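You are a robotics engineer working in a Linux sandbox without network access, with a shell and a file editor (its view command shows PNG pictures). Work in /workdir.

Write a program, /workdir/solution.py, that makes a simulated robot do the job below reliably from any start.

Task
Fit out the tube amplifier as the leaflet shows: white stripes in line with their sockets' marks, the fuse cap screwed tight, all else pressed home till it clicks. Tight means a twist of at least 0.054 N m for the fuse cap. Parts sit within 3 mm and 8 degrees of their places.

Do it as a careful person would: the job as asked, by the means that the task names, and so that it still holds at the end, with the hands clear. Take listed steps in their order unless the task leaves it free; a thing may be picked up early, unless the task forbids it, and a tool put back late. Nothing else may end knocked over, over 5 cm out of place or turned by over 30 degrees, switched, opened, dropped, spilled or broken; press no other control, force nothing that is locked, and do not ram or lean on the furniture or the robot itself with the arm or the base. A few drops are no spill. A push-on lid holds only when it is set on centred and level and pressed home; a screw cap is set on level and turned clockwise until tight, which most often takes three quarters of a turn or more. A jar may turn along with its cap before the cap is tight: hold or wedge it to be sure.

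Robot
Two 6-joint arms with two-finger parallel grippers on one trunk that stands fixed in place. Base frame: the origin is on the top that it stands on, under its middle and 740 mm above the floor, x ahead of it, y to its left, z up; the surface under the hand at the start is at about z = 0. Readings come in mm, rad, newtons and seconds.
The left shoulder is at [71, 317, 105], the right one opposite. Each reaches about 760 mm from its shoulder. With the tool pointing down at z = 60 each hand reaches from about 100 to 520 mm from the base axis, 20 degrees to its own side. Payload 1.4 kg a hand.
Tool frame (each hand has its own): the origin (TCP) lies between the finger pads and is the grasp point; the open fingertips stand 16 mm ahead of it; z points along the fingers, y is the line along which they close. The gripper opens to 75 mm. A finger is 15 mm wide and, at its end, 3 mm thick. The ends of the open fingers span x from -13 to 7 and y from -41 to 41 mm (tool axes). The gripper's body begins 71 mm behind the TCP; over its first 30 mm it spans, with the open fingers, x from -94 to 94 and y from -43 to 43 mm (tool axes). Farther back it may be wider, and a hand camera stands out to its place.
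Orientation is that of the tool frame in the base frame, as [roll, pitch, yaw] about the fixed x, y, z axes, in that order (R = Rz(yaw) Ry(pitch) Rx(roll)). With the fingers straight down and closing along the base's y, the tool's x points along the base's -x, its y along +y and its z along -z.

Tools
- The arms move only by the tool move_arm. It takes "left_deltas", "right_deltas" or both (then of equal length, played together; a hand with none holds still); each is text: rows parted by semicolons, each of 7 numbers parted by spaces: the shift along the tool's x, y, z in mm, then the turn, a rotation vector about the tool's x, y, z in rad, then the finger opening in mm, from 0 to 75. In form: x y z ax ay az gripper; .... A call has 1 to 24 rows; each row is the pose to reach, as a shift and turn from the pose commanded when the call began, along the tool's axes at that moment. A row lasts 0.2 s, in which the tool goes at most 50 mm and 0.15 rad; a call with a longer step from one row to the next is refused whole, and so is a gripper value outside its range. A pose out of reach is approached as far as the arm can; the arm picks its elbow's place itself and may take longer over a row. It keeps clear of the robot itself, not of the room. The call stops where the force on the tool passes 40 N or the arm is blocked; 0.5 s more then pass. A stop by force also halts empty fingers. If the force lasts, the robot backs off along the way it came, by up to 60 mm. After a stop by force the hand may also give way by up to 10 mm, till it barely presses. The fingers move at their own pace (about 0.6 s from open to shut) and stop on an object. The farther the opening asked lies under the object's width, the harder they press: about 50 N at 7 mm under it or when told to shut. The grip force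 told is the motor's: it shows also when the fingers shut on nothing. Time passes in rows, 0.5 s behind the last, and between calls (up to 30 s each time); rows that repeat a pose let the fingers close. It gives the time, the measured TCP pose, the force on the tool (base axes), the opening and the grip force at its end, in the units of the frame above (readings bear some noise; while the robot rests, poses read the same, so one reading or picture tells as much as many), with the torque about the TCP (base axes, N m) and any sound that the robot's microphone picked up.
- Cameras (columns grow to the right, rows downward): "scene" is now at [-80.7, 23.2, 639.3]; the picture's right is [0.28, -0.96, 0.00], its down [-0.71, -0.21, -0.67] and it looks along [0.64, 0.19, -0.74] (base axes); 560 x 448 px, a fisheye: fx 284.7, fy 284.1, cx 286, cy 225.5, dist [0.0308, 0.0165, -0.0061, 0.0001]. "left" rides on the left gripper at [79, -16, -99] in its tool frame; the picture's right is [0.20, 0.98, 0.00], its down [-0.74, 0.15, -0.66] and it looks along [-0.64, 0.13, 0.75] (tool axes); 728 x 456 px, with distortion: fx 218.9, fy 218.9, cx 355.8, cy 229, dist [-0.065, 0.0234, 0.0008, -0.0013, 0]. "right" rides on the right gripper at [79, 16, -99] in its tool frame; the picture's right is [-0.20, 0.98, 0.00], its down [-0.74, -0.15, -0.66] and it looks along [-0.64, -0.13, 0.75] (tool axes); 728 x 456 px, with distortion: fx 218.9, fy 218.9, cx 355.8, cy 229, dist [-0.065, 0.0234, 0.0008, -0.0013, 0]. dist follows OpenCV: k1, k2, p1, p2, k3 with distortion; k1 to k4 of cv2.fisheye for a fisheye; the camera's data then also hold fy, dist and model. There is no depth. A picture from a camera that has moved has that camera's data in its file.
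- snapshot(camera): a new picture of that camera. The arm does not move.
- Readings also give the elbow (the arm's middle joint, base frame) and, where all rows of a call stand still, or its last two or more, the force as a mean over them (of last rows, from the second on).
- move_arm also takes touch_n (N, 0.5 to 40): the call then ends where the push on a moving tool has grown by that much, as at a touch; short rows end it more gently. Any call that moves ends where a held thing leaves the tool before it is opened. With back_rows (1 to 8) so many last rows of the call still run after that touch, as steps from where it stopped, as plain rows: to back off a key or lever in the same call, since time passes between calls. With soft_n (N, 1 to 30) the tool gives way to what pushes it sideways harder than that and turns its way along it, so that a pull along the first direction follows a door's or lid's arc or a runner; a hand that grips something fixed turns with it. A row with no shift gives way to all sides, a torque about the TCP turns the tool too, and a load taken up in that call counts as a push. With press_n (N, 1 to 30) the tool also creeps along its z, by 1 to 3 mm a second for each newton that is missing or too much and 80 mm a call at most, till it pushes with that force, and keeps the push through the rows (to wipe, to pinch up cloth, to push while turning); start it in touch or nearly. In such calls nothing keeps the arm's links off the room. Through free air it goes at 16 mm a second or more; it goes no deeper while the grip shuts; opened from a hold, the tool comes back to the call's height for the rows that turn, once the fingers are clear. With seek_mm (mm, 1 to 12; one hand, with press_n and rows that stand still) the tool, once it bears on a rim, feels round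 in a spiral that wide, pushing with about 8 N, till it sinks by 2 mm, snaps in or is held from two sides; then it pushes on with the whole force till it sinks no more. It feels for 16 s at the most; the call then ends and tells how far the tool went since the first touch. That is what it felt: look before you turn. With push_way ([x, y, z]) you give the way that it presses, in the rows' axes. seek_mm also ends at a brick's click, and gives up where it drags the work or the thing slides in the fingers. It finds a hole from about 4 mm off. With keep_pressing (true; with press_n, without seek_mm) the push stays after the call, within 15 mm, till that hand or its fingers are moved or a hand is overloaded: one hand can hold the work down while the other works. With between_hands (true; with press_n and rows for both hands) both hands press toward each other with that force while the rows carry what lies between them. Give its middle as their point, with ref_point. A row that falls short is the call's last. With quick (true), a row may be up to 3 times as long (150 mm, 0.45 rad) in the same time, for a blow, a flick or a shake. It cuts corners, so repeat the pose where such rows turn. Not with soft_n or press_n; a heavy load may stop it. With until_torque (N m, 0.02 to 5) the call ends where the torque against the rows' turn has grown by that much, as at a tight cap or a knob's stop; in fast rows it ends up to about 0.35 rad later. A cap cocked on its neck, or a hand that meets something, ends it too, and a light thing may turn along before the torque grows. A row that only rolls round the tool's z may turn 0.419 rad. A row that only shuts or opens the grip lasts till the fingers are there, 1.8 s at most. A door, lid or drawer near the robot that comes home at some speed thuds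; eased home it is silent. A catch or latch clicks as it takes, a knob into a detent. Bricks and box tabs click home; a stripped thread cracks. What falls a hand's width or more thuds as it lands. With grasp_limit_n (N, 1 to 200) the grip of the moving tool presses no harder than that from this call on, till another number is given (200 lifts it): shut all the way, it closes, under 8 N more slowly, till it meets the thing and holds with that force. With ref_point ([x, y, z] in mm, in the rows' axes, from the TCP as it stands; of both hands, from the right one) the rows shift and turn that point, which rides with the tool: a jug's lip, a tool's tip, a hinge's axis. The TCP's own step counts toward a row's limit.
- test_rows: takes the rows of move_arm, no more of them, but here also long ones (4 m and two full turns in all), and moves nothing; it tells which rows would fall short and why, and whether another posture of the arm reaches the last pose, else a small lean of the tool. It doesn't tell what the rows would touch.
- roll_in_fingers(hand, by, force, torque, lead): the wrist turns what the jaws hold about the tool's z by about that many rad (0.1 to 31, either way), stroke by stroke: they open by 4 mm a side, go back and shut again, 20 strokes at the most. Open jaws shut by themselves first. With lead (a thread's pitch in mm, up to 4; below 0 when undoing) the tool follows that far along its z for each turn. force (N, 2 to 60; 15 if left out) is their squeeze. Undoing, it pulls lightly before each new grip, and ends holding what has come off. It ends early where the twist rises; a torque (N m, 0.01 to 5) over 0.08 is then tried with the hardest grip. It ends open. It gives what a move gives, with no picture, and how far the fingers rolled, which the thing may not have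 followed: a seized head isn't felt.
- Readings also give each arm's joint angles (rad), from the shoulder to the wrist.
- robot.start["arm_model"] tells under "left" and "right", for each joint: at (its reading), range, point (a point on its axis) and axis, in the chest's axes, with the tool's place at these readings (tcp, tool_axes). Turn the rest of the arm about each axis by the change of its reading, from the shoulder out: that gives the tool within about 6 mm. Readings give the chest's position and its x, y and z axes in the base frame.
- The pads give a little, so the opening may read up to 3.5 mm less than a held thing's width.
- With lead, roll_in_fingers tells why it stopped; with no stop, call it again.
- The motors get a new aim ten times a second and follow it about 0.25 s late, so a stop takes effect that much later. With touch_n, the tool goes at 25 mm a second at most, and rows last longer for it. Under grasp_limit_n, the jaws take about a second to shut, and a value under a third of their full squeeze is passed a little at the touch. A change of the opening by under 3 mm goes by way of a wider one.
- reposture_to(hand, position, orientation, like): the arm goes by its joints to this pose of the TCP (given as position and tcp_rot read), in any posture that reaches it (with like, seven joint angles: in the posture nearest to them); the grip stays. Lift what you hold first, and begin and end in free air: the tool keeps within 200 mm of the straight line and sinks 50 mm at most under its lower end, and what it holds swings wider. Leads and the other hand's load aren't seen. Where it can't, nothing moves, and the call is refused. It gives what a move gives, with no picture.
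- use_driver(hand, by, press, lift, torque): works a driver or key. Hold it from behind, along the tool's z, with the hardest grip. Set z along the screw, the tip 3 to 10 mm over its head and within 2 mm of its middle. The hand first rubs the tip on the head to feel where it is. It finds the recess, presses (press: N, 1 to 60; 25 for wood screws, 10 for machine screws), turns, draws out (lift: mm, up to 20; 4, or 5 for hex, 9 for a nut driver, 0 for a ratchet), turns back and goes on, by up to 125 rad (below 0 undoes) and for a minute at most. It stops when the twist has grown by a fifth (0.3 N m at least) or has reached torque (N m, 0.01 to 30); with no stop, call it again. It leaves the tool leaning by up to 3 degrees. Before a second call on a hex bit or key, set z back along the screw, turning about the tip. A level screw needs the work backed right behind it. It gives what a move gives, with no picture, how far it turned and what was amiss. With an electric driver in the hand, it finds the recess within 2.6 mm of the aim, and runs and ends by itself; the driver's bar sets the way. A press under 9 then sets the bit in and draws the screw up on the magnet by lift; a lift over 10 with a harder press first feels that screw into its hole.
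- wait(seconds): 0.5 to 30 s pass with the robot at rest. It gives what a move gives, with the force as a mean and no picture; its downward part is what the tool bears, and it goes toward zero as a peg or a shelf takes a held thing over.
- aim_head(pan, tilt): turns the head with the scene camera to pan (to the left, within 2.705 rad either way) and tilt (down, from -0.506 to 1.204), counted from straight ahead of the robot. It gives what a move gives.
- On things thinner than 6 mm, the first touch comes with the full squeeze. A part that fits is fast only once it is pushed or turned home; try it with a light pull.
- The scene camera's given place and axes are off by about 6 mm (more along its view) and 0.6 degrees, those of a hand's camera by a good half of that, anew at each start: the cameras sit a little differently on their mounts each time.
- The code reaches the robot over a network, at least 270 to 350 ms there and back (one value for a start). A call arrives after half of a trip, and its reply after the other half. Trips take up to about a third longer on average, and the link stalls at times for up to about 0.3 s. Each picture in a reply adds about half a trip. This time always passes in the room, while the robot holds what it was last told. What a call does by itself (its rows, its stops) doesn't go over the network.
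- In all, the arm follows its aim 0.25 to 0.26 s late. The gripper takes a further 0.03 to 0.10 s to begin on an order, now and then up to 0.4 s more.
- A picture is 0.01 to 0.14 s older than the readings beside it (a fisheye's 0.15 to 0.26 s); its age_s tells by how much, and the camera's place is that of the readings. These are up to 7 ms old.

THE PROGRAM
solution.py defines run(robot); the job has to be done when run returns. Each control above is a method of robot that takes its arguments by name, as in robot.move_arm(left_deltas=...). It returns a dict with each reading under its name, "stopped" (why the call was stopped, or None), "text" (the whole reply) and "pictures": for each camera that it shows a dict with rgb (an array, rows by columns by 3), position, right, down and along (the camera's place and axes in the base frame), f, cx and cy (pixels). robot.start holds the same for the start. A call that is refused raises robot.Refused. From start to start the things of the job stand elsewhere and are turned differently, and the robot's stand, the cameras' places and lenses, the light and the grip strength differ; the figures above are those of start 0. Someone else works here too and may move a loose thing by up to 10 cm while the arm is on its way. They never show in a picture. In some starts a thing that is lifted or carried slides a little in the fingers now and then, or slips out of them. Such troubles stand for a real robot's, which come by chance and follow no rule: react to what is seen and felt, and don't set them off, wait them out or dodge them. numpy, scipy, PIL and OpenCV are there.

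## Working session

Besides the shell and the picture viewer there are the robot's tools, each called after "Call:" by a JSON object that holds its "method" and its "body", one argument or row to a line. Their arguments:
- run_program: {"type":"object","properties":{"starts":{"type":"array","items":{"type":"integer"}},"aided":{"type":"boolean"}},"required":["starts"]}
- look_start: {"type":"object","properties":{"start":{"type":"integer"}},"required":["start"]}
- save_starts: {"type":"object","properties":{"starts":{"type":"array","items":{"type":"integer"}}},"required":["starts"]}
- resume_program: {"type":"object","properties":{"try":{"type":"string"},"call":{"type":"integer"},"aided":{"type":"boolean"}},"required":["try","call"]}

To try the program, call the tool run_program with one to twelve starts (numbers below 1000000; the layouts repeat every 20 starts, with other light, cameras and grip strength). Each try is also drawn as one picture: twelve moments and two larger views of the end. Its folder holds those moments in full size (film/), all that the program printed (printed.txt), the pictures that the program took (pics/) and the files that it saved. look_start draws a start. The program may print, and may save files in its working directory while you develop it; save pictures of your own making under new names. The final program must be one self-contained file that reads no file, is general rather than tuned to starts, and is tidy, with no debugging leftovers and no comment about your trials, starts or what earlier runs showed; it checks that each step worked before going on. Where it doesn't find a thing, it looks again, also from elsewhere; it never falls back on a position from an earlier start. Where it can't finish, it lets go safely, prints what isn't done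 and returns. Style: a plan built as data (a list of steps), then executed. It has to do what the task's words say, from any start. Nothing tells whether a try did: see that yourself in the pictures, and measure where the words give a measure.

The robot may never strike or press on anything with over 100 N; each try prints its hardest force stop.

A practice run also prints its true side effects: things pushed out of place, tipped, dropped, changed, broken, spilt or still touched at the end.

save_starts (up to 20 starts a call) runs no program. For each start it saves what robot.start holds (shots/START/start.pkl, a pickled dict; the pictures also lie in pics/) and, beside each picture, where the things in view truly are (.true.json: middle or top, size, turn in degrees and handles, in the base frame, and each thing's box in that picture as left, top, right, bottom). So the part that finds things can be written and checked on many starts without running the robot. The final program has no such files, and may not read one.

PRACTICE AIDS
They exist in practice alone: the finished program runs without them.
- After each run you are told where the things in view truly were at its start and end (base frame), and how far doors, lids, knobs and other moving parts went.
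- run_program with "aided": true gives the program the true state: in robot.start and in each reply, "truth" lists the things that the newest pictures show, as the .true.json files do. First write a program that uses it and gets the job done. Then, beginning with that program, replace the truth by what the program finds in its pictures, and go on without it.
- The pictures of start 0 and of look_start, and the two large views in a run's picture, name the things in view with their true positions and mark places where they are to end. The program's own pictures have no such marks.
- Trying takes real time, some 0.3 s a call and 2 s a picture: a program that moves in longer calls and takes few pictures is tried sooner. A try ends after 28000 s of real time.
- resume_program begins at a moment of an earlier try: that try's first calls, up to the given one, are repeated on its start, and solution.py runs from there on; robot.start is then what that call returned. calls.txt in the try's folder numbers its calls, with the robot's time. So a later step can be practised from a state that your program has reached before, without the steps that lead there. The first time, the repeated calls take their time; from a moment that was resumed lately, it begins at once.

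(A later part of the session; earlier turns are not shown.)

Call:
{"method": "run_program", "body": {
  "starts": [2012,2013,2014,2015,2016,2017,2018,2019,2020,2021,2022,2023]
}}

```text
start 2012: the program ran to its end; ended at 1055 s after 493 calls; force stops 0; side effects: none; picture: runs/031_start2012/film.png
truly, at the start (base frame, mm): amplifier chassis middle [327.0, 175.0, 54.0], turned -81.0 degrees; glass fuse middle [260.0, 580.0, 24.0], turned -90.0 degrees; pilot bulb middle [260.0, 460.0, 22.0], turned -90.0 degrees; fuse cap middle [260.0, 520.0, 20.0], turned -90.0 degrees; pilot dome middle [260.0, 400.0, 27.0], turned -90.0 degrees; round control knob middle [271.0, -212.0, 18.0], turned -86.0 degrees; round control knob middle [276.0, -292.0, 18.0], turned -86.0 degrees; small tube middle [330.0, 560.0, 38.0], turned -90.0 degrees; small tube middle [330.0, 490.0, 38.0], turned -90.0 degrees; small tube middle [330.0, 420.0, 38.0], turned -90.0 degrees; tube shield middle [400.0, 560.0, 38.0], turned -90.0 degrees; tube shield middle [400.0, 490.0, 38.0], turned -90.0 degrees; tube shield middle [400.0, 420.0, 38.0], turned -90.0 degrees; rectifier tube middle [353.0, -162.0, 54.0], turned -51.0 degrees; can capacitor middle [357.0, -222.0, 54.0], turned -136.0 degrees; output tube middle [360.0, -276.0, 64.0], turned -111.0 degrees
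truly, at the end (base frame, mm): amplifier chassis middle [327.0, 175.0, 54.0], turned -81.0 degrees; fuse cap middle [250.0, 275.0, 72.0], turned -69.0 degrees; pilot dome middle [260.0, 211.0, 65.0], turned -132.0 degrees; round control knob middle [270.0, 146.0, 59.0], turned -61.0 degrees; round control knob middle [279.0, 87.0, 59.0], turned -111.0 degrees; tube shield middle [300.0, 288.0, 76.0], turned -131.0 degrees; tube shield middle [308.0, 236.0, 76.0], turned 179.0 degrees; tube shield middle [316.0, 185.0, 76.0], turned -132.0 degrees; rectifier tube middle [375.0, 213.0, 91.0], turned -82.0 degrees; can capacitor middle [385.0, 154.0, 91.0], turned -82.0 degrees; output tube middle [330.0, 130.0, 101.0], turned -80.0 degrees; output tube middle [332.0, 67.0, 101.0], turned -81.0 degrees; amplifier parts board middle [360.0, 490.0, 10.0], turned -90.0 degrees; amplifier parts board middle [358.0, -247.0, 11.0], turned -86.0 degrees; toaster browning dial middle [130.0, 832.0, 38.0], turned to 100.0 degrees (shut 0.0, open 250.0); toaster cancel button middle [70.0, 835.0, 38.0], slid to -0.0 (shut 0.0, open 2.0)
truly, parts that move: toaster browning dial turns from 0 (shut) to 250 (open) degrees: 100 at the start, 100 to 100 on the way, 100 at the end; toaster cancel button slides from 0 (shut) to 2 (open) mm: -0 at the start, -0 to -0 on the way, -0 at the end
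The amplifier is fitted out.

start 2013: the program ran to its end; ended at 1063 s after 498 calls; force stops 0; side effects: none; picture: runs/031_start2013/film.png
truly, at the start (base frame, mm): amplifier chassis middle [344.0, 152.0, 54.0], turned -88.0 degrees; glass fuse middle [260.0, 530.0, 24.0], turned -90.0 degrees; pilot bulb middle [260.0, 410.0, 22.0], turned -90.0 degrees; fuse cap middle [260.0, 470.0, 20.0], turned -90.0 degrees; pilot dome middle [260.0, 350.0, 27.0], turned -90.0 degrees; round control knob middle [261.0, -252.0, 18.0], turned -92.0 degrees; round control knob middle [258.0, -332.0, 18.0], turned -92.0 degrees; small tube middle [330.0, 510.0, 38.0], turned -90.0 degrees; small tube middle [330.0, 440.0, 38.0], turned -90.0 degrees; small tube middle [330.0, 370.0, 38.0], turned -90.0 degrees; tube shield middle [400.0, 510.0, 38.0], turned -90.0 degrees; tube shield middle [400.0, 440.0, 38.0], turned -90.0 degrees; tube shield middle [400.0, 370.0, 38.0], turned -90.0 degrees; rectifier tube middle [347.0, -209.0, 54.0], turned -57.0 degrees; can capacitor middle [345.0, -269.0, 54.0], turned -142.0 degrees; output tube middle [343.0, -324.0, 64.0], turned -117.0 degrees
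truly, at the end (base frame, mm): amplifier chassis middle [344.0, 152.0, 54.0], turned -88.0 degrees; fuse cap middle [278.0, 260.0, 72.0], turned -70.0 degrees; pilot dome middle [281.0, 195.0, 65.0], turned -128.0 degrees; round control knob middle [284.0, 130.0, 59.0], turned -28.0 degrees; round control knob middle [286.0, 70.0, 59.0], turned -58.0 degrees; tube shield middle [329.0, 267.0, 76.0], turned -127.0 degrees; tube shield middle [331.0, 215.0, 76.0], turned -168.0 degrees; tube shield middle [333.0, 163.0, 76.0], turned -128.0 degrees; rectifier tube middle [396.0, 184.0, 91.0], turned -89.0 degrees; can capacitor middle [399.0, 124.0, 91.0], turned -89.0 degrees; output tube middle [342.0, 107.0, 101.0], turned -88.0 degrees; output tube middle [336.0, 44.0, 101.0], turned -87.0 degrees; amplifier parts board middle [360.0, 440.0, 10.0], turned -90.0 degrees; amplifier parts board middle [344.0, -294.0, 11.0], turned -92.0 degrees; toaster cancel button middle [70.0, 785.0, 38.0], slid to -0.0 (shut 0.0, open 2.0)
truly, parts that move: toaster cancel button slides from 0 (shut) to 2 (open) mm: -0 at the start, -0 to -0 on the way, -0 at the end
The amplifier is fitted out.

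start 2014: the program ran to its end; ended at 1122 s after 499 calls; force stops 0; side effects: none; picture: runs/031_start2014/film.png
truly, at the start (base frame, mm): amplifier chassis middle [349.0, 157.0, 54.0], turned -106.0 degrees; glass fuse middle [260.0, 580.0, 24.0], turned -90.0 degrees; fuse cap middle [260.0, 520.0, 20.0], turned -90.0 degrees; pilot dome middle [260.0, 400.0, 27.0], turned -90.0 degrees; round control knob middle [260.0, -200.0, 18.0], turned -98.0 degrees; round control knob middle [248.0, -280.0, 18.0], turned -98.0 degrees; small tube middle [330.0, 560.0, 38.0], turned -90.0 degrees; small tube middle [330.0, 490.0, 38.0], turned -90.0 degrees; small tube middle [330.0, 420.0, 38.0], turned -90.0 degrees; tube shield middle [400.0, 560.0, 38.0], turned -90.0 degrees; tube shield middle [400.0, 490.0, 38.0], turned -90.0 degrees; tube shield middle [400.0, 420.0, 38.0], turned -90.0 degrees; rectifier tube middle [350.0, -168.0, 54.0], turned -63.0 degrees; can capacitor middle [342.0, -228.0, 54.0], turned -148.0 degrees; output tube middle [334.0, -282.0, 64.0], turned -123.0 degrees; output tube middle [325.0, -336.0, 64.0], turned -38.0 degrees
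truly, at the end (base frame, mm): amplifier chassis middle [349.0, 157.0, 54.0], turned -106.0 degrees; fuse cap middle [321.0, 280.0, 72.0], turned -65.0 degrees; pilot dome middle [303.0, 217.0, 65.0], turned -126.0 degrees; round control knob middle [285.0, 155.0, 59.0], turned -67.0 degrees; round control knob middle [268.0, 97.0, 59.0], turned -106.0 degrees; tube shield middle [371.0, 271.0, 76.0], turned -146.0 degrees; tube shield middle [357.0, 221.0, 76.0], turned -136.0 degrees; tube shield middle [342.0, 171.0, 76.0], turned -126.0 degrees; rectifier tube middle [408.0, 171.0, 91.0], turned -106.0 degrees; can capacitor middle [392.0, 113.0, 92.0], turned -107.0 degrees; output tube middle [333.0, 115.0, 101.0], turned -105.0 degrees; output tube middle [308.0, 57.0, 101.0], turned -106.0 degrees; amplifier parts board middle [360.0, 490.0, 10.0], turned -90.0 degrees; amplifier parts board middle [338.0, -252.0, 11.0], turned -98.0 degrees; toaster browning dial middle [130.0, 832.0, 38.0], turned to 100.0 degrees (shut 0.0, open 250.0)
truly, parts that move: toaster browning dial turns from 0 (shut) to 250 (open) degrees: 100 at the start, 100 to 100 on the way, 100 at the end
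The amplifier is fitted out.

start 2015: the program ran to its end; ended at 1094 s after 517 calls; force stops 0; side effects: none; picture: runs/031_start2015/film.png
truly, at the start (base frame, mm): amplifier chassis middle [321.0, 179.0, 54.0], turned -93.0 degrees; glass fuse middle [260.0, 580.0, 24.0], turned -90.0 degrees; fuse cap middle [260.0, 520.0, 20.0], turned -90.0 degrees; pilot dome middle [260.0, 400.0, 27.0], turned -90.0 degrees; round control knob middle [270.0, -199.0, 18.0], turned -88.0 degrees; round control knob middle [273.0, -279.0, 18.0], turned -88.0 degrees; small tube middle [330.0, 560.0, 38.0], turned -90.0 degrees; small tube middle [330.0, 490.0, 38.0], turned -90.0 degrees; small tube middle [330.0, 420.0, 38.0], turned -90.0 degrees; tube shield middle [400.0, 560.0, 38.0], turned -90.0 degrees; tube shield middle [400.0, 490.0, 38.0], turned -90.0 degrees; tube shield middle [400.0, 420.0, 38.0], turned -90.0 degrees; rectifier tube middle [354.0, -152.0, 54.0], turned -53.0 degrees; can capacitor middle [356.0, -212.0, 54.0], turned -138.0 degrees; output tube middle [357.0, -267.0, 64.0], turned -113.0 degrees; output tube middle [359.0, -322.0, 64.0], turned -28.0 degrees
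truly, at the end (base frame, mm): amplifier chassis middle [321.0, 179.0, 54.0], turned -93.0 degrees; fuse cap middle [265.0, 292.0, 72.0], turned -61.0 degrees; pilot dome middle [262.0, 227.0, 65.0], turned -133.0 degrees; round control knob middle [259.0, 162.0, 59.0], turned -53.0 degrees; round control knob middle [256.0, 102.0, 59.0], turned -102.0 degrees; tube shield middle [316.0, 295.0, 76.0], turned -133.0 degrees; tube shield middle [314.0, 243.0, 76.0], turned 178.0 degrees; tube shield middle [311.0, 191.0, 76.0], turned -144.0 degrees; rectifier tube middle [375.0, 207.0, 91.0], turned -93.0 degrees; can capacitor middle [374.0, 147.0, 91.0], turned -94.0 degrees; output tube middle [315.0, 135.0, 101.0], turned -92.0 degrees; output tube middle [304.0, 72.0, 101.0], turned -93.0 degrees; amplifier parts board middle [360.0, 490.0, 10.0], turned -90.0 degrees; amplifier parts board middle [357.0, -237.0, 11.0], turned -88.0 degrees; toaster browning dial middle [130.0, 832.0, 38.0], turned to 100.0 degrees (shut 0.0, open 250.0)
truly, parts that move: toaster browning dial turns from 0 (shut) to 250 (open) degrees: 100 at the start, 100 to 100 on the way, 100 at the end
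The amplifier is fitted out.

start 2016: the program ran to its end; ended at 1123 s after 515 calls; force stops 0; side effects: none; picture: runs/031_start2016/film.png
truly, at the start (base frame, mm): amplifier chassis middle [348.0, 158.0, 54.0], turned -107.0 degrees; glass fuse middle [260.0, 580.0, 24.0], turned -90.0 degrees; pilot bulb middle [260.0, 460.0, 22.0], turned -90.0 degrees; fuse cap middle [260.0, 520.0, 20.0], turned -90.0 degrees; pilot dome middle [260.0, 400.0, 27.0], turned -90.0 degrees; round control knob middle [262.0, -189.0, 18.0], turned -87.0 degrees; round control knob middle [266.0, -269.0, 18.0], turned -87.0 degrees; small tube middle [330.0, 560.0, 38.0], turned -90.0 degrees; small tube middle [330.0, 490.0, 38.0], turned -90.0 degrees; small tube middle [330.0, 420.0, 38.0], turned -90.0 degrees; tube shield middle [400.0, 560.0, 38.0], turned -90.0 degrees; tube shield middle [400.0, 490.0, 38.0], turned -90.0 degrees; tube shield middle [400.0, 420.0, 38.0], turned -90.0 degrees; rectifier tube middle [344.0, -140.0, 54.0], turned -52.0 degrees; can capacitor middle [347.0, -200.0, 54.0], turned -137.0 degrees; output tube middle [350.0, -255.0, 64.0], turned -112.0 degrees
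truly, at the end (base frame, mm): amplifier chassis middle [348.0, 158.0, 54.0], turned -107.0 degrees; fuse cap middle [321.0, 281.0, 72.0], turned -71.0 degrees; pilot dome middle [302.0, 218.0, 65.0], turned -101.0 degrees; round control knob middle [283.0, 156.0, 59.0], turned -47.0 degrees; round control knob middle [266.0, 99.0, 59.0], turned -106.0 degrees; tube shield middle [371.0, 271.0, 76.0], turned -146.0 degrees; tube shield middle [356.0, 221.0, 76.0], turned -86.0 degrees; tube shield middle [341.0, 171.0, 76.0], turned -128.0 degrees; rectifier tube middle [407.0, 171.0, 91.0], turned -106.0 degrees; can capacitor middle [391.0, 113.0, 91.0], turned -107.0 degrees; output tube middle [331.0, 116.0, 101.0], turned -105.0 degrees; output tube middle [305.0, 58.0, 101.0], turned -107.0 degrees; amplifier parts board middle [360.0, 490.0, 10.0], turned -90.0 degrees; amplifier parts board middle [349.0, -225.0, 11.0], turned -87.0 degrees; toaster browning dial middle [130.0, 832.0, 38.0], turned to 100.0 degrees (shut 0.0, open 250.0)
truly, parts that move: toaster browning dial turns from 0 (shut) to 250 (open) degrees: 100 at the start, 100 to 100 on the way, 100 at the end
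The amplifier is fitted out.

start 2017: the program ran to its end; ended at 1126 s after 519 calls; force stops 0; side effects: none; picture: runs/031_start2017/film.png
truly, at the start (base frame, mm): amplifier chassis middle [301.0, 163.0, 54.0], turned -114.0 degrees; glass fuse middle [202.0, 574.0, 24.0], turned -87.0 degrees; pilot bulb middle [209.0, 454.0, 22.0], turned -87.0 degrees; fuse cap middle [206.0, 514.0, 20.0], turned -87.0 degrees; pilot dome middle [212.0, 394.0, 27.0], turned -87.0 degrees; round control knob middle [216.0, -217.0, 18.0], turned -91.0 degrees; round control knob middle [214.0, -297.0, 18.0], turned -91.0 degrees; small tube middle [273.0, 558.0, 38.0], turned -87.0 degrees; small tube middle [277.0, 488.0, 38.0], turned -87.0 degrees; small tube middle [281.0, 418.0, 38.0], turned -87.0 degrees; tube shield middle [343.0, 562.0, 38.0], turned -87.0 degrees; tube shield middle [347.0, 492.0, 38.0], turned -87.0 degrees; tube shield middle [351.0, 422.0, 38.0], turned -87.0 degrees; rectifier tube middle [302.0, -174.0, 54.0], turned -56.0 degrees; can capacitor middle [301.0, -234.0, 54.0], turned -141.0 degrees; output tube middle [299.0, -289.0, 64.0], turned -117.0 degrees
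truly, at the end (base frame, mm): amplifier chassis middle [301.0, 163.0, 54.0], turned -114.0 degrees; fuse cap middle [291.0, 288.0, 72.0], turned -61.0 degrees; pilot dome middle [264.0, 229.0, 65.0], turned -144.0 degrees; round control knob middle [237.0, 170.0, 59.0], turned -54.0 degrees; round control knob middle [213.0, 115.0, 59.0], turned -104.0 degrees; tube shield middle [339.0, 272.0, 76.0], turned -84.0 degrees; tube shield middle [318.0, 224.0, 76.0], turned -94.0 degrees; tube shield middle [297.0, 177.0, 76.0], turned -143.0 degrees; rectifier tube middle [362.0, 169.0, 91.0], turned -115.0 degrees; can capacitor middle [338.0, 113.0, 91.0], turned -114.0 degrees; output tube middle [279.0, 123.0, 101.0], turned -113.0 degrees; output tube middle [246.0, 69.0, 101.0], turned -114.0 degrees; amplifier parts board middle [307.0, 490.0, 10.0], turned -87.0 degrees; amplifier parts board middle [300.0, -259.0, 11.0], turned -91.0 degrees; toaster browning dial middle [80.0, 832.0, 38.0], turned to 100.0 degrees (shut 0.0, open 250.0)
truly, parts that move: toaster browning dial turns from 0 (shut) to 250 (open) degrees: 100 at the start, 100 to 100 on the way, 100 at the end
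The amplifier is fitted out.

start 2018: the program ran to its end; ended at 1176 s after 538 calls; force stops 0; side effects: none; picture: runs/031_start2018/film.png
truly, at the start (base frame, mm): amplifier chassis middle [324.0, 183.0, 54.0], turned -110.0 degrees; glass fuse middle [210.0, 580.0, 24.0], turned -90.0 degrees; pilot bulb middle [210.0, 460.0, 22.0], turned -90.0 degrees; fuse cap middle [210.0, 520.0, 20.0], turned -90.0 degrees; pilot dome middle [210.0, 400.0, 27.0], turned -90.0 degrees; round control knob middle [219.0, -173.0, 18.0], turned -98.0 degrees; round control knob middle [207.0, -252.0, 18.0], turned -98.0 degrees; small tube middle [280.0, 560.0, 38.0], turned -90.0 degrees; small tube middle [280.0, 490.0, 38.0], turned -90.0 degrees; small tube middle [280.0, 420.0, 38.0], turned -90.0 degrees; tube shield middle [350.0, 560.0, 38.0], turned -90.0 degrees; tube shield middle [350.0, 490.0, 38.0], turned -90.0 degrees; tube shield middle [350.0, 420.0, 38.0], turned -90.0 degrees; rectifier tube middle [309.0, -140.0, 54.0], turned -63.0 degrees; can capacitor middle [301.0, -199.0, 54.0], turned -148.0 degrees; output tube middle [293.0, -254.0, 64.0], turned -123.0 degrees
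truly, at the end (base frame, mm): amplifier chassis middle [324.0, 183.0, 54.0], turned -110.0 degrees; fuse cap middle [304.0, 307.0, 72.0], turned -74.0 degrees; pilot dome middle [282.0, 246.0, 65.0], turned -130.0 degrees; round control knob middle [260.0, 185.0, 59.0], turned -40.0 degrees; round control knob middle [240.0, 128.0, 59.0], turned -70.0 degrees; tube shield middle [354.0, 295.0, 76.0], turned -89.0 degrees; tube shield middle [336.0, 246.0, 76.0], turned -150.0 degrees; tube shield middle [318.0, 197.0, 76.0], turned -138.0 degrees; rectifier tube middle [384.0, 193.0, 91.0], turned -109.0 degrees; can capacitor middle [364.0, 137.0, 91.0], turned -110.0 degrees; output tube middle [305.0, 142.0, 101.0], turned -108.0 degrees; output tube middle [276.0, 85.0, 101.0], turned -111.0 degrees; amplifier parts board middle [310.0, 490.0, 10.0], turned -90.0 degrees; amplifier parts board middle [297.0, -224.0, 11.0], turned -98.0 degrees; toaster browning dial middle [80.0, 832.0, 38.0], turned to 100.0 degrees (shut 0.0, open 250.0); toaster cancel button middle [20.0, 835.0, 38.0], slid to -0.0 (shut 0.0, open 2.0)
truly, parts that move: toaster browning dial turns from 0 (shut) to 250 (open) degrees: 100 at the start, 100 to 100 on the way, 100 at the end; toaster cancel button slides from 0 (shut) to 2 (open) mm: -0 at the start, -0 to -0 on the way, -0 at the end
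The amplifier is fitted out.

start 2019: the program ran to its end; ended at 1038 s after 490 calls; force stops 0; side effects: none; picture: runs/031_start2019/film.png
truly, at the start (base frame, mm): amplifier chassis middle [367.0, 157.0, 54.0], turned -76.0 degrees; glass fuse middle [260.0, 580.0, 24.0], turned -90.0 degrees; fuse cap middle [260.0, 520.0, 20.0], turned -90.0 degrees; pilot dome middle [260.0, 400.0, 27.0], turned -90.0 degrees; round control knob middle [278.0, -183.0, 18.0], turned -90.0 degrees; round control knob middle [279.0, -263.0, 18.0], turned -90.0 degrees; small tube middle [330.0, 560.0, 38.0], turned -90.0 degrees; small tube middle [330.0, 490.0, 38.0], turned -90.0 degrees; small tube middle [330.0, 420.0, 38.0], turned -90.0 degrees; tube shield middle [400.0, 560.0, 38.0], turned -90.0 degrees; tube shield middle [400.0, 490.0, 38.0], turned -90.0 degrees; tube shield middle [400.0, 420.0, 38.0], turned -90.0 degrees; rectifier tube middle [363.0, -138.0, 54.0], turned -55.0 degrees; can capacitor middle [363.0, -198.0, 54.0], turned -140.0 degrees; output tube middle [364.0, -253.0, 64.0], turned -115.0 degrees; output tube middle [364.0, -308.0, 64.0], turned -30.0 degrees
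truly, at the end (base frame, mm): amplifier chassis middle [367.0, 157.0, 54.0], turned -76.0 degrees; fuse cap middle [281.0, 249.0, 72.0], turned -69.0 degrees; pilot dome middle [297.0, 186.0, 65.0], turned -136.0 degrees; round control knob middle [313.0, 123.0, 59.0], turned -46.0 degrees; round control knob middle [327.0, 64.0, 59.0], turned -115.0 degrees; tube shield middle [329.0, 266.0, 76.0], turned -164.0 degrees; tube shield middle [342.0, 216.0, 76.0], turned -176.0 degrees; tube shield middle [354.0, 165.0, 76.0], turned -136.0 degrees; rectifier tube middle [411.0, 199.0, 91.0], turned -76.0 degrees; can capacitor middle [426.0, 141.0, 91.0], turned -76.0 degrees; output tube middle [374.0, 112.0, 101.0], turned -75.0 degrees; output tube middle [382.0, 49.0, 101.0], turned -77.0 degrees; amplifier parts board middle [360.0, 490.0, 10.0], turned -90.0 degrees; amplifier parts board middle [364.0, -223.0, 11.0], turned -90.0 degrees; toaster browning dial middle [130.0, 832.0, 38.0], turned to 100.0 degrees (shut 0.0, open 250.0); toaster cancel button middle [70.0, 835.0, 38.0], slid to -0.0 (shut 0.0, open 2.0)
truly, parts that move: toaster browning dial turns from 0 (shut) to 250 (open) degrees: 100 at the start, 100 to 100 on the way, 100 at the end; toaster cancel button slides from 0 (shut) to 2 (open) mm: -0 at the start, -0 to -0 on the way, -0 at the end
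The amplifier is fitted out.

start 2020: the program ran to its end; ended at 984 s after 478 calls; force stops 0; side effects: none; picture: runs/031_start2020/film.png
truly, at the start (base frame, mm): amplifier chassis middle [326.0, 152.0, 54.0], turned -90.0 degrees; glass fuse middle [273.0, 583.0, 24.0], turned -93.0 degrees; pilot bulb middle [267.0, 463.0, 22.0], turned -93.0 degrees; fuse cap middle [270.0, 523.0, 20.0], turned -93.0 degrees; pilot dome middle [263.0, 403.0, 27.0], turned -93.0 degrees; round control knob middle [274.0, -190.0, 18.0], turned -98.0 degrees; round control knob middle [262.0, -269.0, 18.0], turned -98.0 degrees; small tube middle [342.0, 559.0, 38.0], turned -93.0 degrees; small tube middle [338.0, 489.0, 38.0], turned -93.0 degrees; small tube middle [334.0, 419.0, 38.0], turned -93.0 degrees; tube shield middle [412.0, 555.0, 38.0], turned -93.0 degrees; tube shield middle [408.0, 485.0, 38.0], turned -93.0 degrees; tube shield middle [404.0, 415.0, 38.0], turned -93.0 degrees; rectifier tube middle [365.0, -157.0, 54.0], turned -63.0 degrees; can capacitor middle [356.0, -217.0, 54.0], turned -148.0 degrees; output tube middle [348.0, -271.0, 64.0], turned -123.0 degrees
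truly, at the end (base frame, mm): amplifier chassis middle [326.0, 152.0, 54.0], turned -90.0 degrees; fuse cap middle [265.0, 262.0, 72.0], turned -66.0 degrees; pilot dome middle [265.0, 197.0, 65.0], turned -140.0 degrees; round control knob middle [265.0, 132.0, 59.0], turned -80.0 degrees; round control knob middle [264.0, 72.0, 59.0], turned -110.0 degrees; tube shield middle [316.0, 267.0, 76.0], turned -140.0 degrees; tube shield middle [316.0, 215.0, 76.0], turned 180.0 degrees; tube shield middle [316.0, 163.0, 76.0], turned -150.0 degrees; rectifier tube middle [379.0, 182.0, 91.0], turned -90.0 degrees; can capacitor middle [379.0, 122.0, 91.0], turned -90.0 degrees; output tube middle [322.0, 107.0, 101.0], turned -90.0 degrees; output tube middle [313.0, 44.0, 101.0], turned -91.0 degrees; amplifier parts board middle [368.0, 487.0, 10.0], turned -93.0 degrees; amplifier parts board middle [352.0, -241.0, 11.0], turned -98.0 degrees; toaster cancel button middle [70.0, 835.0, 38.0], slid to -0.0 (shut 0.0, open 2.0)
truly, parts that move: toaster cancel button slides from 0 (shut) to 2 (open) mm: -0 at the start, -0 to -0 on the way, -0 at the end
The amplifier is fitted out.

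start 2021: the program ran to its end; ended at 1106 s after 516 calls; force stops 0; side effects: none; picture: runs/031_start2021/film.png
truly, at the start (base frame, mm): amplifier chassis middle [300.0, 167.0, 54.0], turned -96.0 degrees; glass fuse middle [238.0, 585.0, 24.0], turned -101.0 degrees; pilot bulb middle [215.0, 467.0, 22.0], turned -101.0 degrees; fuse cap middle [227.0, 526.0, 20.0], turned -101.0 degrees; pilot dome middle [204.0, 408.0, 27.0], turned -101.0 degrees; round control knob middle [212.0, -194.0, 18.0], turned -89.0 degrees; round control knob middle [214.0, -274.0, 18.0], turned -89.0 degrees; small tube middle [303.0, 552.0, 38.0], turned -101.0 degrees; small tube middle [290.0, 483.0, 38.0], turned -101.0 degrees; small tube middle [276.0, 415.0, 38.0], turned -101.0 degrees; tube shield middle [372.0, 539.0, 38.0], turned -101.0 degrees; tube shield middle [358.0, 470.0, 38.0], turned -101.0 degrees; tube shield middle [345.0, 401.0, 38.0], turned -101.0 degrees; rectifier tube middle [297.0, -148.0, 54.0], turned -54.0 degrees; can capacitor middle [298.0, -208.0, 54.0], turned -139.0 degrees; output tube middle [298.0, -263.0, 64.0], turned -114.0 degrees
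truly, at the end (base frame, mm): amplifier chassis middle [300.0, 167.0, 54.0], turned -96.0 degrees; fuse cap middle [252.0, 283.0, 72.0], turned -109.0 degrees; pilot dome middle [245.0, 218.0, 65.0], turned 174.0 degrees; round control knob middle [238.0, 154.0, 59.0], turned -47.0 degrees; round control knob middle [231.0, 94.0, 59.0], turned -105.0 degrees; tube shield middle [303.0, 282.0, 76.0], turned -147.0 degrees; tube shield middle [298.0, 231.0, 76.0], turned -147.0 degrees; tube shield middle [292.0, 179.0, 76.0], turned -157.0 degrees; rectifier tube middle [356.0, 191.0, 91.0], turned -96.0 degrees; can capacitor middle [350.0, 131.0, 91.0], turned -98.0 degrees; output tube middle [291.0, 123.0, 101.0], turned -95.0 degrees; output tube middle [276.0, 61.0, 101.0], turned -97.0 degrees; amplifier parts board middle [319.0, 478.0, 10.0], turned -101.0 degrees; amplifier parts board middle [298.0, -233.0, 11.0], turned -89.0 degrees; toaster browning dial middle [80.0, 832.0, 38.0], turned to 100.0 degrees (shut 0.0, open 250.0)
truly, parts that move: toaster browning dial turns from 0 (shut) to 250 (open) degrees: 100 at the start, 100 to 100 on the way, 100 at the end
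The amplifier is fitted out.

start 2022: the program ran to its end; ended at 1124 s after 518 calls; force stops 0; side effects: none; picture: runs/031_start2022/film.png
truly, at the start (base frame, mm): amplifier chassis middle [315.0, 152.0, 54.0], turned -80.0 degrees; glass fuse middle [201.0, 570.0, 24.0], turned -89.0 degrees; pilot bulb middle [203.0, 450.0, 22.0], turned -89.0 degrees; fuse cap middle [202.0, 510.0, 20.0], turned -89.0 degrees; pilot dome middle [204.0, 390.0, 27.0], turned -89.0 degrees; round control knob middle [211.0, -193.0, 18.0], turned -89.0 degrees; round control knob middle [212.0, -273.0, 18.0], turned -89.0 degrees; small tube middle [272.0, 551.0, 38.0], turned -89.0 degrees; small tube middle [273.0, 481.0, 38.0], turned -89.0 degrees; small tube middle [274.0, 411.0, 38.0], turned -89.0 degrees; tube shield middle [342.0, 552.0, 38.0], turned -89.0 degrees; tube shield middle [343.0, 482.0, 38.0], turned -89.0 degrees; tube shield middle [344.0, 412.0, 38.0], turned -89.0 degrees; rectifier tube middle [295.0, -147.0, 54.0], turned -54.0 degrees; can capacitor middle [296.0, -207.0, 54.0], turned -139.0 degrees; output tube middle [297.0, -262.0, 64.0], turned -114.0 degrees
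truly, at the end (base frame, mm): amplifier chassis middle [315.0, 152.0, 54.0], turned -80.0 degrees; fuse cap middle [236.0, 249.0, 72.0], turned -81.0 degrees; pilot dome middle [247.0, 185.0, 65.0], turned 170.0 degrees; round control knob middle [258.0, 121.0, 59.0], turned -50.0 degrees; round control knob middle [269.0, 62.0, 59.0], turned -110.0 degrees; tube shield middle [285.0, 263.0, 76.0], turned -130.0 degrees; tube shield middle [294.0, 212.0, 76.0], turned -170.0 degrees; tube shield middle [303.0, 161.0, 76.0], turned -141.0 degrees; rectifier tube middle [362.0, 191.0, 91.0], turned -80.0 degrees; can capacitor middle [373.0, 132.0, 91.0], turned -81.0 degrees; output tube middle [319.0, 107.0, 101.0], turned -79.0 degrees; output tube middle [322.0, 43.0, 101.0], turned -81.0 degrees; amplifier parts board middle [303.0, 482.0, 10.0], turned -89.0 degrees; amplifier parts board middle [296.0, -232.0, 11.0], turned -89.0 degrees; toaster browning dial middle [80.0, 832.0, 38.0], turned to 100.0 degrees (shut 0.0, open 250.0)
truly, parts that move: toaster browning dial turns from 0 (shut) to 250 (open) degrees: 100 at the start, 100 to 100 on the way, 100 at the end
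The amplifier is fitted out.

start 2023: the program ran to its end; ended at 1032 s after 499 calls; force stops 0; side effects: none; picture: runs/031_start2023/film.png
truly, at the start (base frame, mm): amplifier chassis middle [374.0, 175.0, 54.0], turned -77.0 degrees; glass fuse middle [269.0, 581.0, 24.0], turned -92.0 degrees; fuse cap middle [267.0, 521.0, 20.0], turned -92.0 degrees; pilot dome middle [263.0, 401.0, 27.0], turned -92.0 degrees; round control knob middle [269.0, -191.0, 18.0], turned -89.0 degrees; round control knob middle [270.0, -271.0, 18.0], turned -89.0 degrees; small tube middle [338.0, 559.0, 38.0], turned -92.0 degrees; small tube middle [336.0, 489.0, 38.0], turned -92.0 degrees; small tube middle [334.0, 419.0, 38.0], turned -92.0 degrees; tube shield middle [408.0, 557.0, 38.0], turned -92.0 degrees; tube shield middle [406.0, 487.0, 38.0], turned -92.0 degrees; tube shield middle [404.0, 417.0, 38.0], turned -92.0 degrees; rectifier tube middle [354.0, -145.0, 54.0], turned -54.0 degrees; can capacitor middle [354.0, -205.0, 54.0], turned -139.0 degrees; output tube middle [355.0, -260.0, 64.0], turned -114.0 degrees; output tube middle [355.0, -315.0, 64.0], turned -29.0 degrees
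truly, at the end (base frame, mm): amplifier chassis middle [374.0, 175.0, 54.0], turned -77.0 degrees; fuse cap middle [291.0, 269.0, 72.0], turned -65.0 degrees; pilot dome middle [305.0, 205.0, 65.0], turned -128.0 degrees; round control knob middle [319.0, 142.0, 59.0], turned -38.0 degrees; round control knob middle [332.0, 83.0, 59.0], turned -117.0 degrees; tube shield middle [339.0, 285.0, 76.0], turned -167.0 degrees; tube shield middle [351.0, 234.0, 76.0], turned -167.0 degrees; tube shield middle [362.0, 183.0, 76.0], turned -138.0 degrees; rectifier tube middle [419.0, 215.0, 91.0], turned -78.0 degrees; can capacitor middle [433.0, 157.0, 91.0], turned -78.0 degrees; output tube middle [380.0, 130.0, 101.0], turned -76.0 degrees; output tube middle [386.0, 67.0, 101.0], turned -78.0 degrees; amplifier parts board middle [366.0, 488.0, 10.0], turned -92.0 degrees; amplifier parts board middle [355.0, -230.0, 11.0], turned -89.0 degrees; toaster browning dial middle [130.0, 832.0, 38.0], turned to 100.0 degrees (shut 0.0, open 250.0); toaster cancel button middle [70.0, 835.0, 38.0], slid to -0.0 (shut 0.0, open 2.0)
truly, parts that move: toaster browning dial turns from 0 (shut) to 250 (open) degrees: 100 at the start, 100 to 100 on the way, 100 at the end; toaster cancel button slides from 0 (shut) to 2 (open) mm: -0 at the start, -0 to -0 on the way, -0 at the end
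The amplifier is fitted out.
```

```bash
cd /workdir; ls runs/031_start2018 runs/031_start2018/film | head -50; cat dev/truth.py | head -60; ls dev
```

```text
runs/031_start2018:
calls.txt
film
film.png
pics
printed.txt
solution.py

runs/031_start2018/film:
00_0s.png
01_43s.png
02_81s.png
03_126s.png
04_186s.png
05_266s.png
06_415s.png
07_571s.png
08_744s.png
09_871s.png
10_1024s.png
11_1176s.png
def true_stations(cell, truth):
    T = {}
    for t in truth: T.setdefault(t['name'], []).append(t)
    c = T['amplifier chassis'][0]; cell.bench.chassis.pose = flat_pose(*c['centre'][:2], 0, np.radians(c['yaw'] + 90))
    for name, y in (('pilot dome', 90), ('fuse cap', -30), ('pilot bulb', 30), ('glass fuse', -90)):
        if name in T:
            d = T[name][0]; cell.bench.stations[1].pose = flat_pose(*d['centre'][:2], 0, np.radians(d['yaw'] + 90)) @ flat_pose(0, y); break
    k = T['round control knob']; cell.bench.stations[2].pose = flat_pose(*np.mean([t['centre'][:2] for t in k], 0), 0, np.radians(k[0]['yaw'] + 90))
absent.py
ba.py
ba1.py
ba2.py
ba3.py
ba4.py
base.py
body.py
bulbfit.py
bulbs.py
calls.py
collect.py
debug.py
debug_old.py
drops.py
dry.py
dryall.sh
e1.py
e10.py
e11.py
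e2.py
e3.py
e4.py
e5.py
e6.py
e7.py
e8.py
e9.py
ed.py
exp.py
faults.py
final.sh
fing.py
fits.py
fric.py
gap.py
geo.py
head.txt
holds.py
holdz.py
kfit.py
kin.py
lg.sh
lib.py
mk.sh
mont.py
moved.py
peaks.py
pics.py
pres.py
recheck.py
rect.py
resid.py
ringmap.py
scene.py
showmap.py
shutmove.py
slides.py
slidesum.py
slidetest.py
stats.py
stripe.py
stripe2.py
t1.py
t2.py
t3.py
t4.py
t5.py
t6.py
t_big.py
t_drop0.py
t_hold2.py
t_hold3.py
t_hole.py
t_land.py
t_lie.py
t_moved.py
t_moved2.py
t_probe.py
t_sharp.py
t_stripe.py
t_sup.py
t_sup2.py
t_sup3.py
t_sup4.py
t_sup5.py
t_thin.py
t_thin2.py
t_thin3.py
tools.py
truth.py
x_probe.py
x_slide.py
```

View /workdir/runs/031_start2018/film.png

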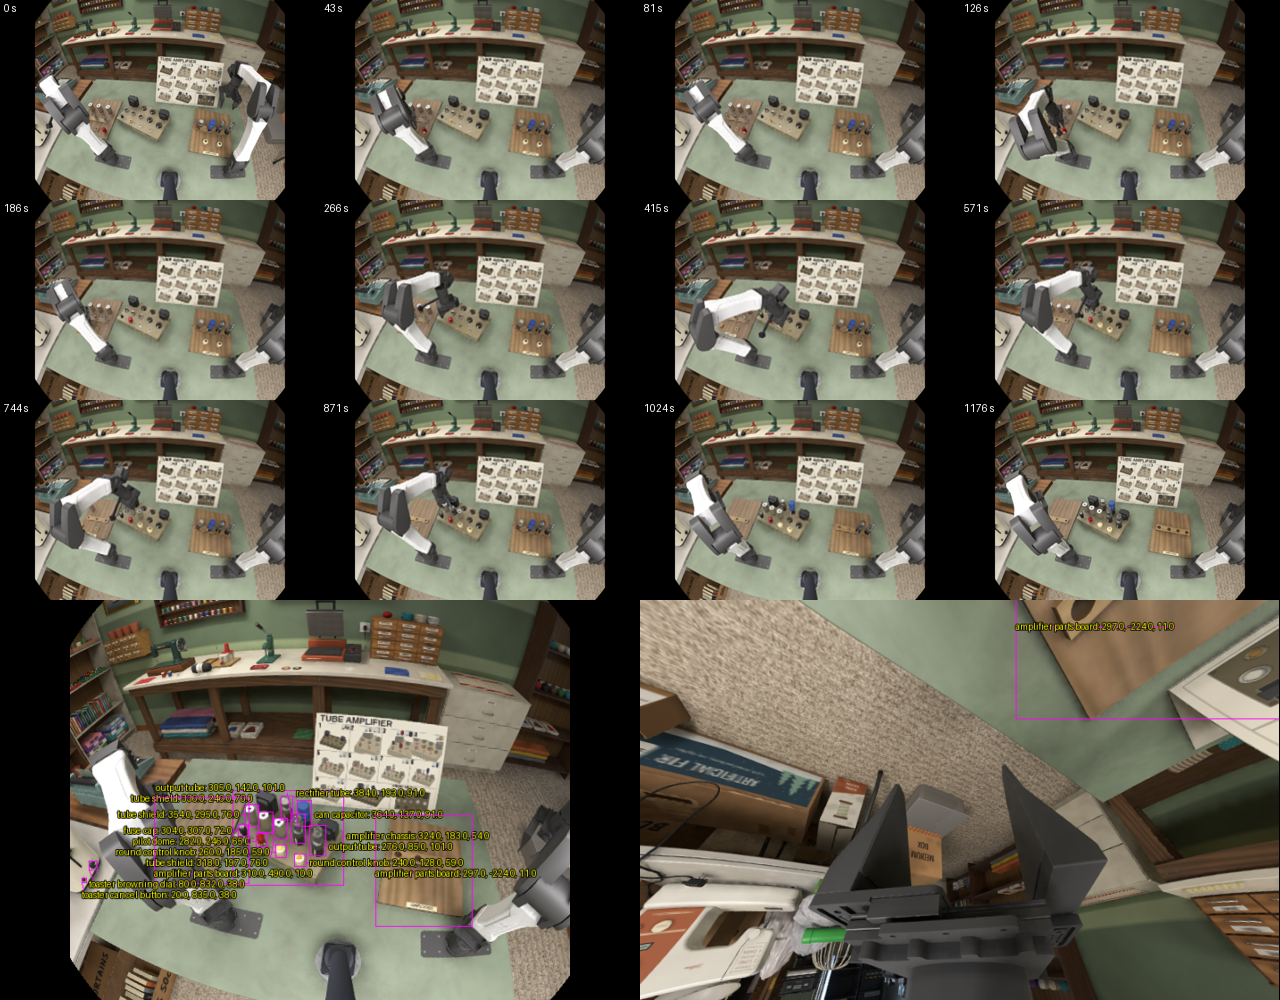

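```bash
cd /workdir; cat > dev/check031.py <<'EOF'
import numpy as np
# chassis (x, y, yaw); cap, dome, knob x2, shield x3, rectifier, capacitor, output x2 (x, y, z, yaw)
E = {
2012: "327 175 -81|250 275 72|260 211 65|270 146 59|279 87 59|300 288 76|308 236 76|316 185 76|375 213 91 -82|385 154 91 -82|330 130 101 -80|332 67 101 -81",
2013: "344 152 -88|278 260 72|281 195 65|284 130 59|286 70 59|329 267 76|331 215 76|333 163 76|396 184 91 -89|399 124 91 -89|342 107 101 -88|336 44 101 -87",
2014: "349 157 -106|321 280 72|303 217 65|285 155 59|268 97 59|371 271 76|357 221 76|342 171 76|408 171 91 -106|392 113 92 -107|333 115 101 -105|308 57 101 -106",
2015: "321 179 -93|265 292 72|262 227 65|259 162 59|256 102 59|316 295 76|314 243 76|311 191 76|375 207 91 -93|374 147 91 -94|315 135 101 -92|304 72 101 -93",
2016: "348 158 -107|321 281 72|302 218 65|283 156 59|266 99 59|371 271 76|356 221 76|341 171 76|407 171 91 -106|391 113 91 -107|331 116 101 -105|305 58 101 -107",
2017: "301 163 -114|291 288 72|264 229 65|237 170 59|213 115 59|339 272 76|318 224 76|297 177 76|362 169 91 -115|338 113 91 -114|279 123 101 -113|246 69 101 -114",
2018: "324 183 -110|304 307 72|282 246 65|260 185 59|240 128 59|354 295 76|336 246 76|318 197 76|384 193 91 -109|364 137 91 -110|305 142 101 -108|276 85 101 -111",
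2019: "367 157 -76|281 249 72|297 186 65|313 123 59|327 64 59|329 266 76|342 216 76|354 165 76|411 199 91 -76|426 141 91 -76|374 112 101 -75|382 49 101 -77",
2020: "326 152 -90|265 262 72|265 197 65|265 132 59|264 72 59|316 267 76|316 215 76|316 163 76|379 182 91 -90|379 122 91 -90|322 107 101 -90|313 44 101 -91",
2021: "300 167 -96|252 283 72|245 218 65|238 154 59|231 94 59|303 282 76|298 231 76|292 179 76|356 191 91 -96|350 131 91 -98|291 123 101 -95|276 61 101 -97",
2022: "315 152 -80|236 249 72|247 185 65|258 121 59|269 62 59|285 263 76|294 212 76|303 161 76|362 191 91 -80|373 132 91 -81|319 107 101 -79|322 43 101 -81",
2023: "374 175 -77|291 269 72|305 205 65|319 142 59|332 83 59|339 285 76|351 234 76|362 183 76|419 215 91 -78|433 157 91 -78|380 130 101 -76|386 67 101 -78"}
S = np.array([(-60,110.2),(-60.2,45),(-60,-20),(-60,-80),(-9,115.2),(-9,63.1),(-9,11),(54,30),(54,-30),(-3,-45),(-11,-108)])
Z = [72,65,59,59,76,76,76,91,91,101,101]
for s, t in E.items():
    c, *P = [list(map(float, x.split())) for x in t.split('|')]
    a = np.radians(c[2] + 90); R = np.array([[np.cos(a), -np.sin(a)], [np.sin(a), np.cos(a)]])
    d = np.linalg.norm(np.array([p[:2] for p in P]) - c[:2] - S @ R.T, axis=1)
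    print(s, 'worst sideways %.1f mm, height %.0f mm, stripe %.0f deg' % (d.max(), max(abs(p[2]-z) for p, z in zip(P, Z)), max(abs(p[3]-c[2]) for p in P[7:])))
EOF
python3 dev/check031.py; head -c 1500 runs/031_start2018/calls.txt; echo; for d in runs/031_start*; do echo $d $(grep -c -i "snap\b" $d/calls.txt) $(wc -l < $d/calls.txt); done
```

```text
2012 worst sideways 1.3 mm, height 0 mm, stripe 1 deg
2013 worst sideways 2.2 mm, height 0 mm, stripe 1 deg
2014 worst sideways 1.7 mm, height 1 mm, stripe 1 deg
2015 worst sideways 2.1 mm, height 0 mm, stripe 1 deg
2016 worst sideways 2.1 mm, height 0 mm, stripe 2 deg
2017 worst sideways 1.4 mm, height 0 mm, stripe 1 deg
2018 worst sideways 1.4 mm, height 0 mm, stripe 2 deg
2019 worst sideways 1.7 mm, height 0 mm, stripe 1 deg
2020 worst sideways 2.0 mm, height 0 mm, stripe 1 deg
2021 worst sideways 1.8 mm, height 0 mm, stripe 2 deg
2022 worst sideways 1.6 mm, height 0 mm, stripe 1 deg
2023 worst sideways 1.6 mm, height 0 mm, stripe 1 deg
1 4.2 s move_arm
2 6.3 s move_arm
3 9.0 s move_arm
4 10.5 s move_arm
5 10.8 s snapshot
6 14.6 s move_arm
7 14.9 s snapshot
8 18.4 s move_arm
9 20.0 s move_arm
10 20.3 s snapshot
11 24.3 s move_arm
12 24.6 s snapshot
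13 30.0 s move_arm
14 33.6 s move_arm
15 34.1 s snapshot
16 37.9 s move_arm
17 38.2 s snapshot
18 41.2 s move_arm
19 43.3 s move_arm
20 43.7 s snapshot
21 46.4 s move_arm
22 50.4 s move_arm
23 50.7 s snapshot
24 54.0 s move_arm
25 56.8 s move_arm
26 57.1 s snapshot
27 59.4 s move_arm
28 61.2 s move_arm
29 63.1 s move_arm
30 65.0 s move_arm
31 66.7 s move_arm
32 68.2 s move_arm
33 70.3 s move_arm
34 70.7 s snapshot
35 75.9 s move_arm
36 77.4 s move_arm
37 77.9 s snapshot
38 81.4 s move_arm
39 81.7 s snapshot
40 85.2 s move_arm
41 87.3 s move_arm
42 87.7 s snapshot
43 90.8 s move_arm
44 95.2 s move_arm
45 95.5 s snapshot
46 99.0 s move_arm
47 101.8 s move_arm
48 104.5 s move_arm
49 104.9 s snapshot
50 107.1 s move_arm
51 109.1 s move_arm
52 110.9 s move_arm
53 112.9 s move_arm
54 114.8 s move_arm
55 116.7 s move_arm
56 118.4 s move_arm
57 120.1 s move_arm
58 122.2 s move_arm
59 122.6 s snapshot
60 126.4 s move_arm
61 128.1 s move_arm
62 128.4 s snapshot
63 132.6 s move_arm
64 132.9 s snapshot
65 135.2 s move_arm
66 135.7 s snapshot
67 138.3 s move_arm
68 141.9 s move_arm
69 142.3 s snapshot
70 146.1 s move_arm
71 146.5 s snapshot
72 149.8 s move_arm
73 150.2 s snapshot
74 153.8 s move_arm
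75 156.5 s move_arm
76 156.9 s snapshot
77 160.0 s move_arm
78 162.7 s move_ar
runs/031_start2012 0 493
runs/031_start2013 0 498
runs/031_start2014 0 499
runs/031_start2015 0 517
runs/031_start2016 0 515
runs/031_start2017 0 519
runs/031_start2018 0 538
runs/031_start2019 0 490
runs/031_start2020 0 478
runs/031_start2021 0 516
runs/031_start2022 0 518
runs/031_start2023 0 499
```

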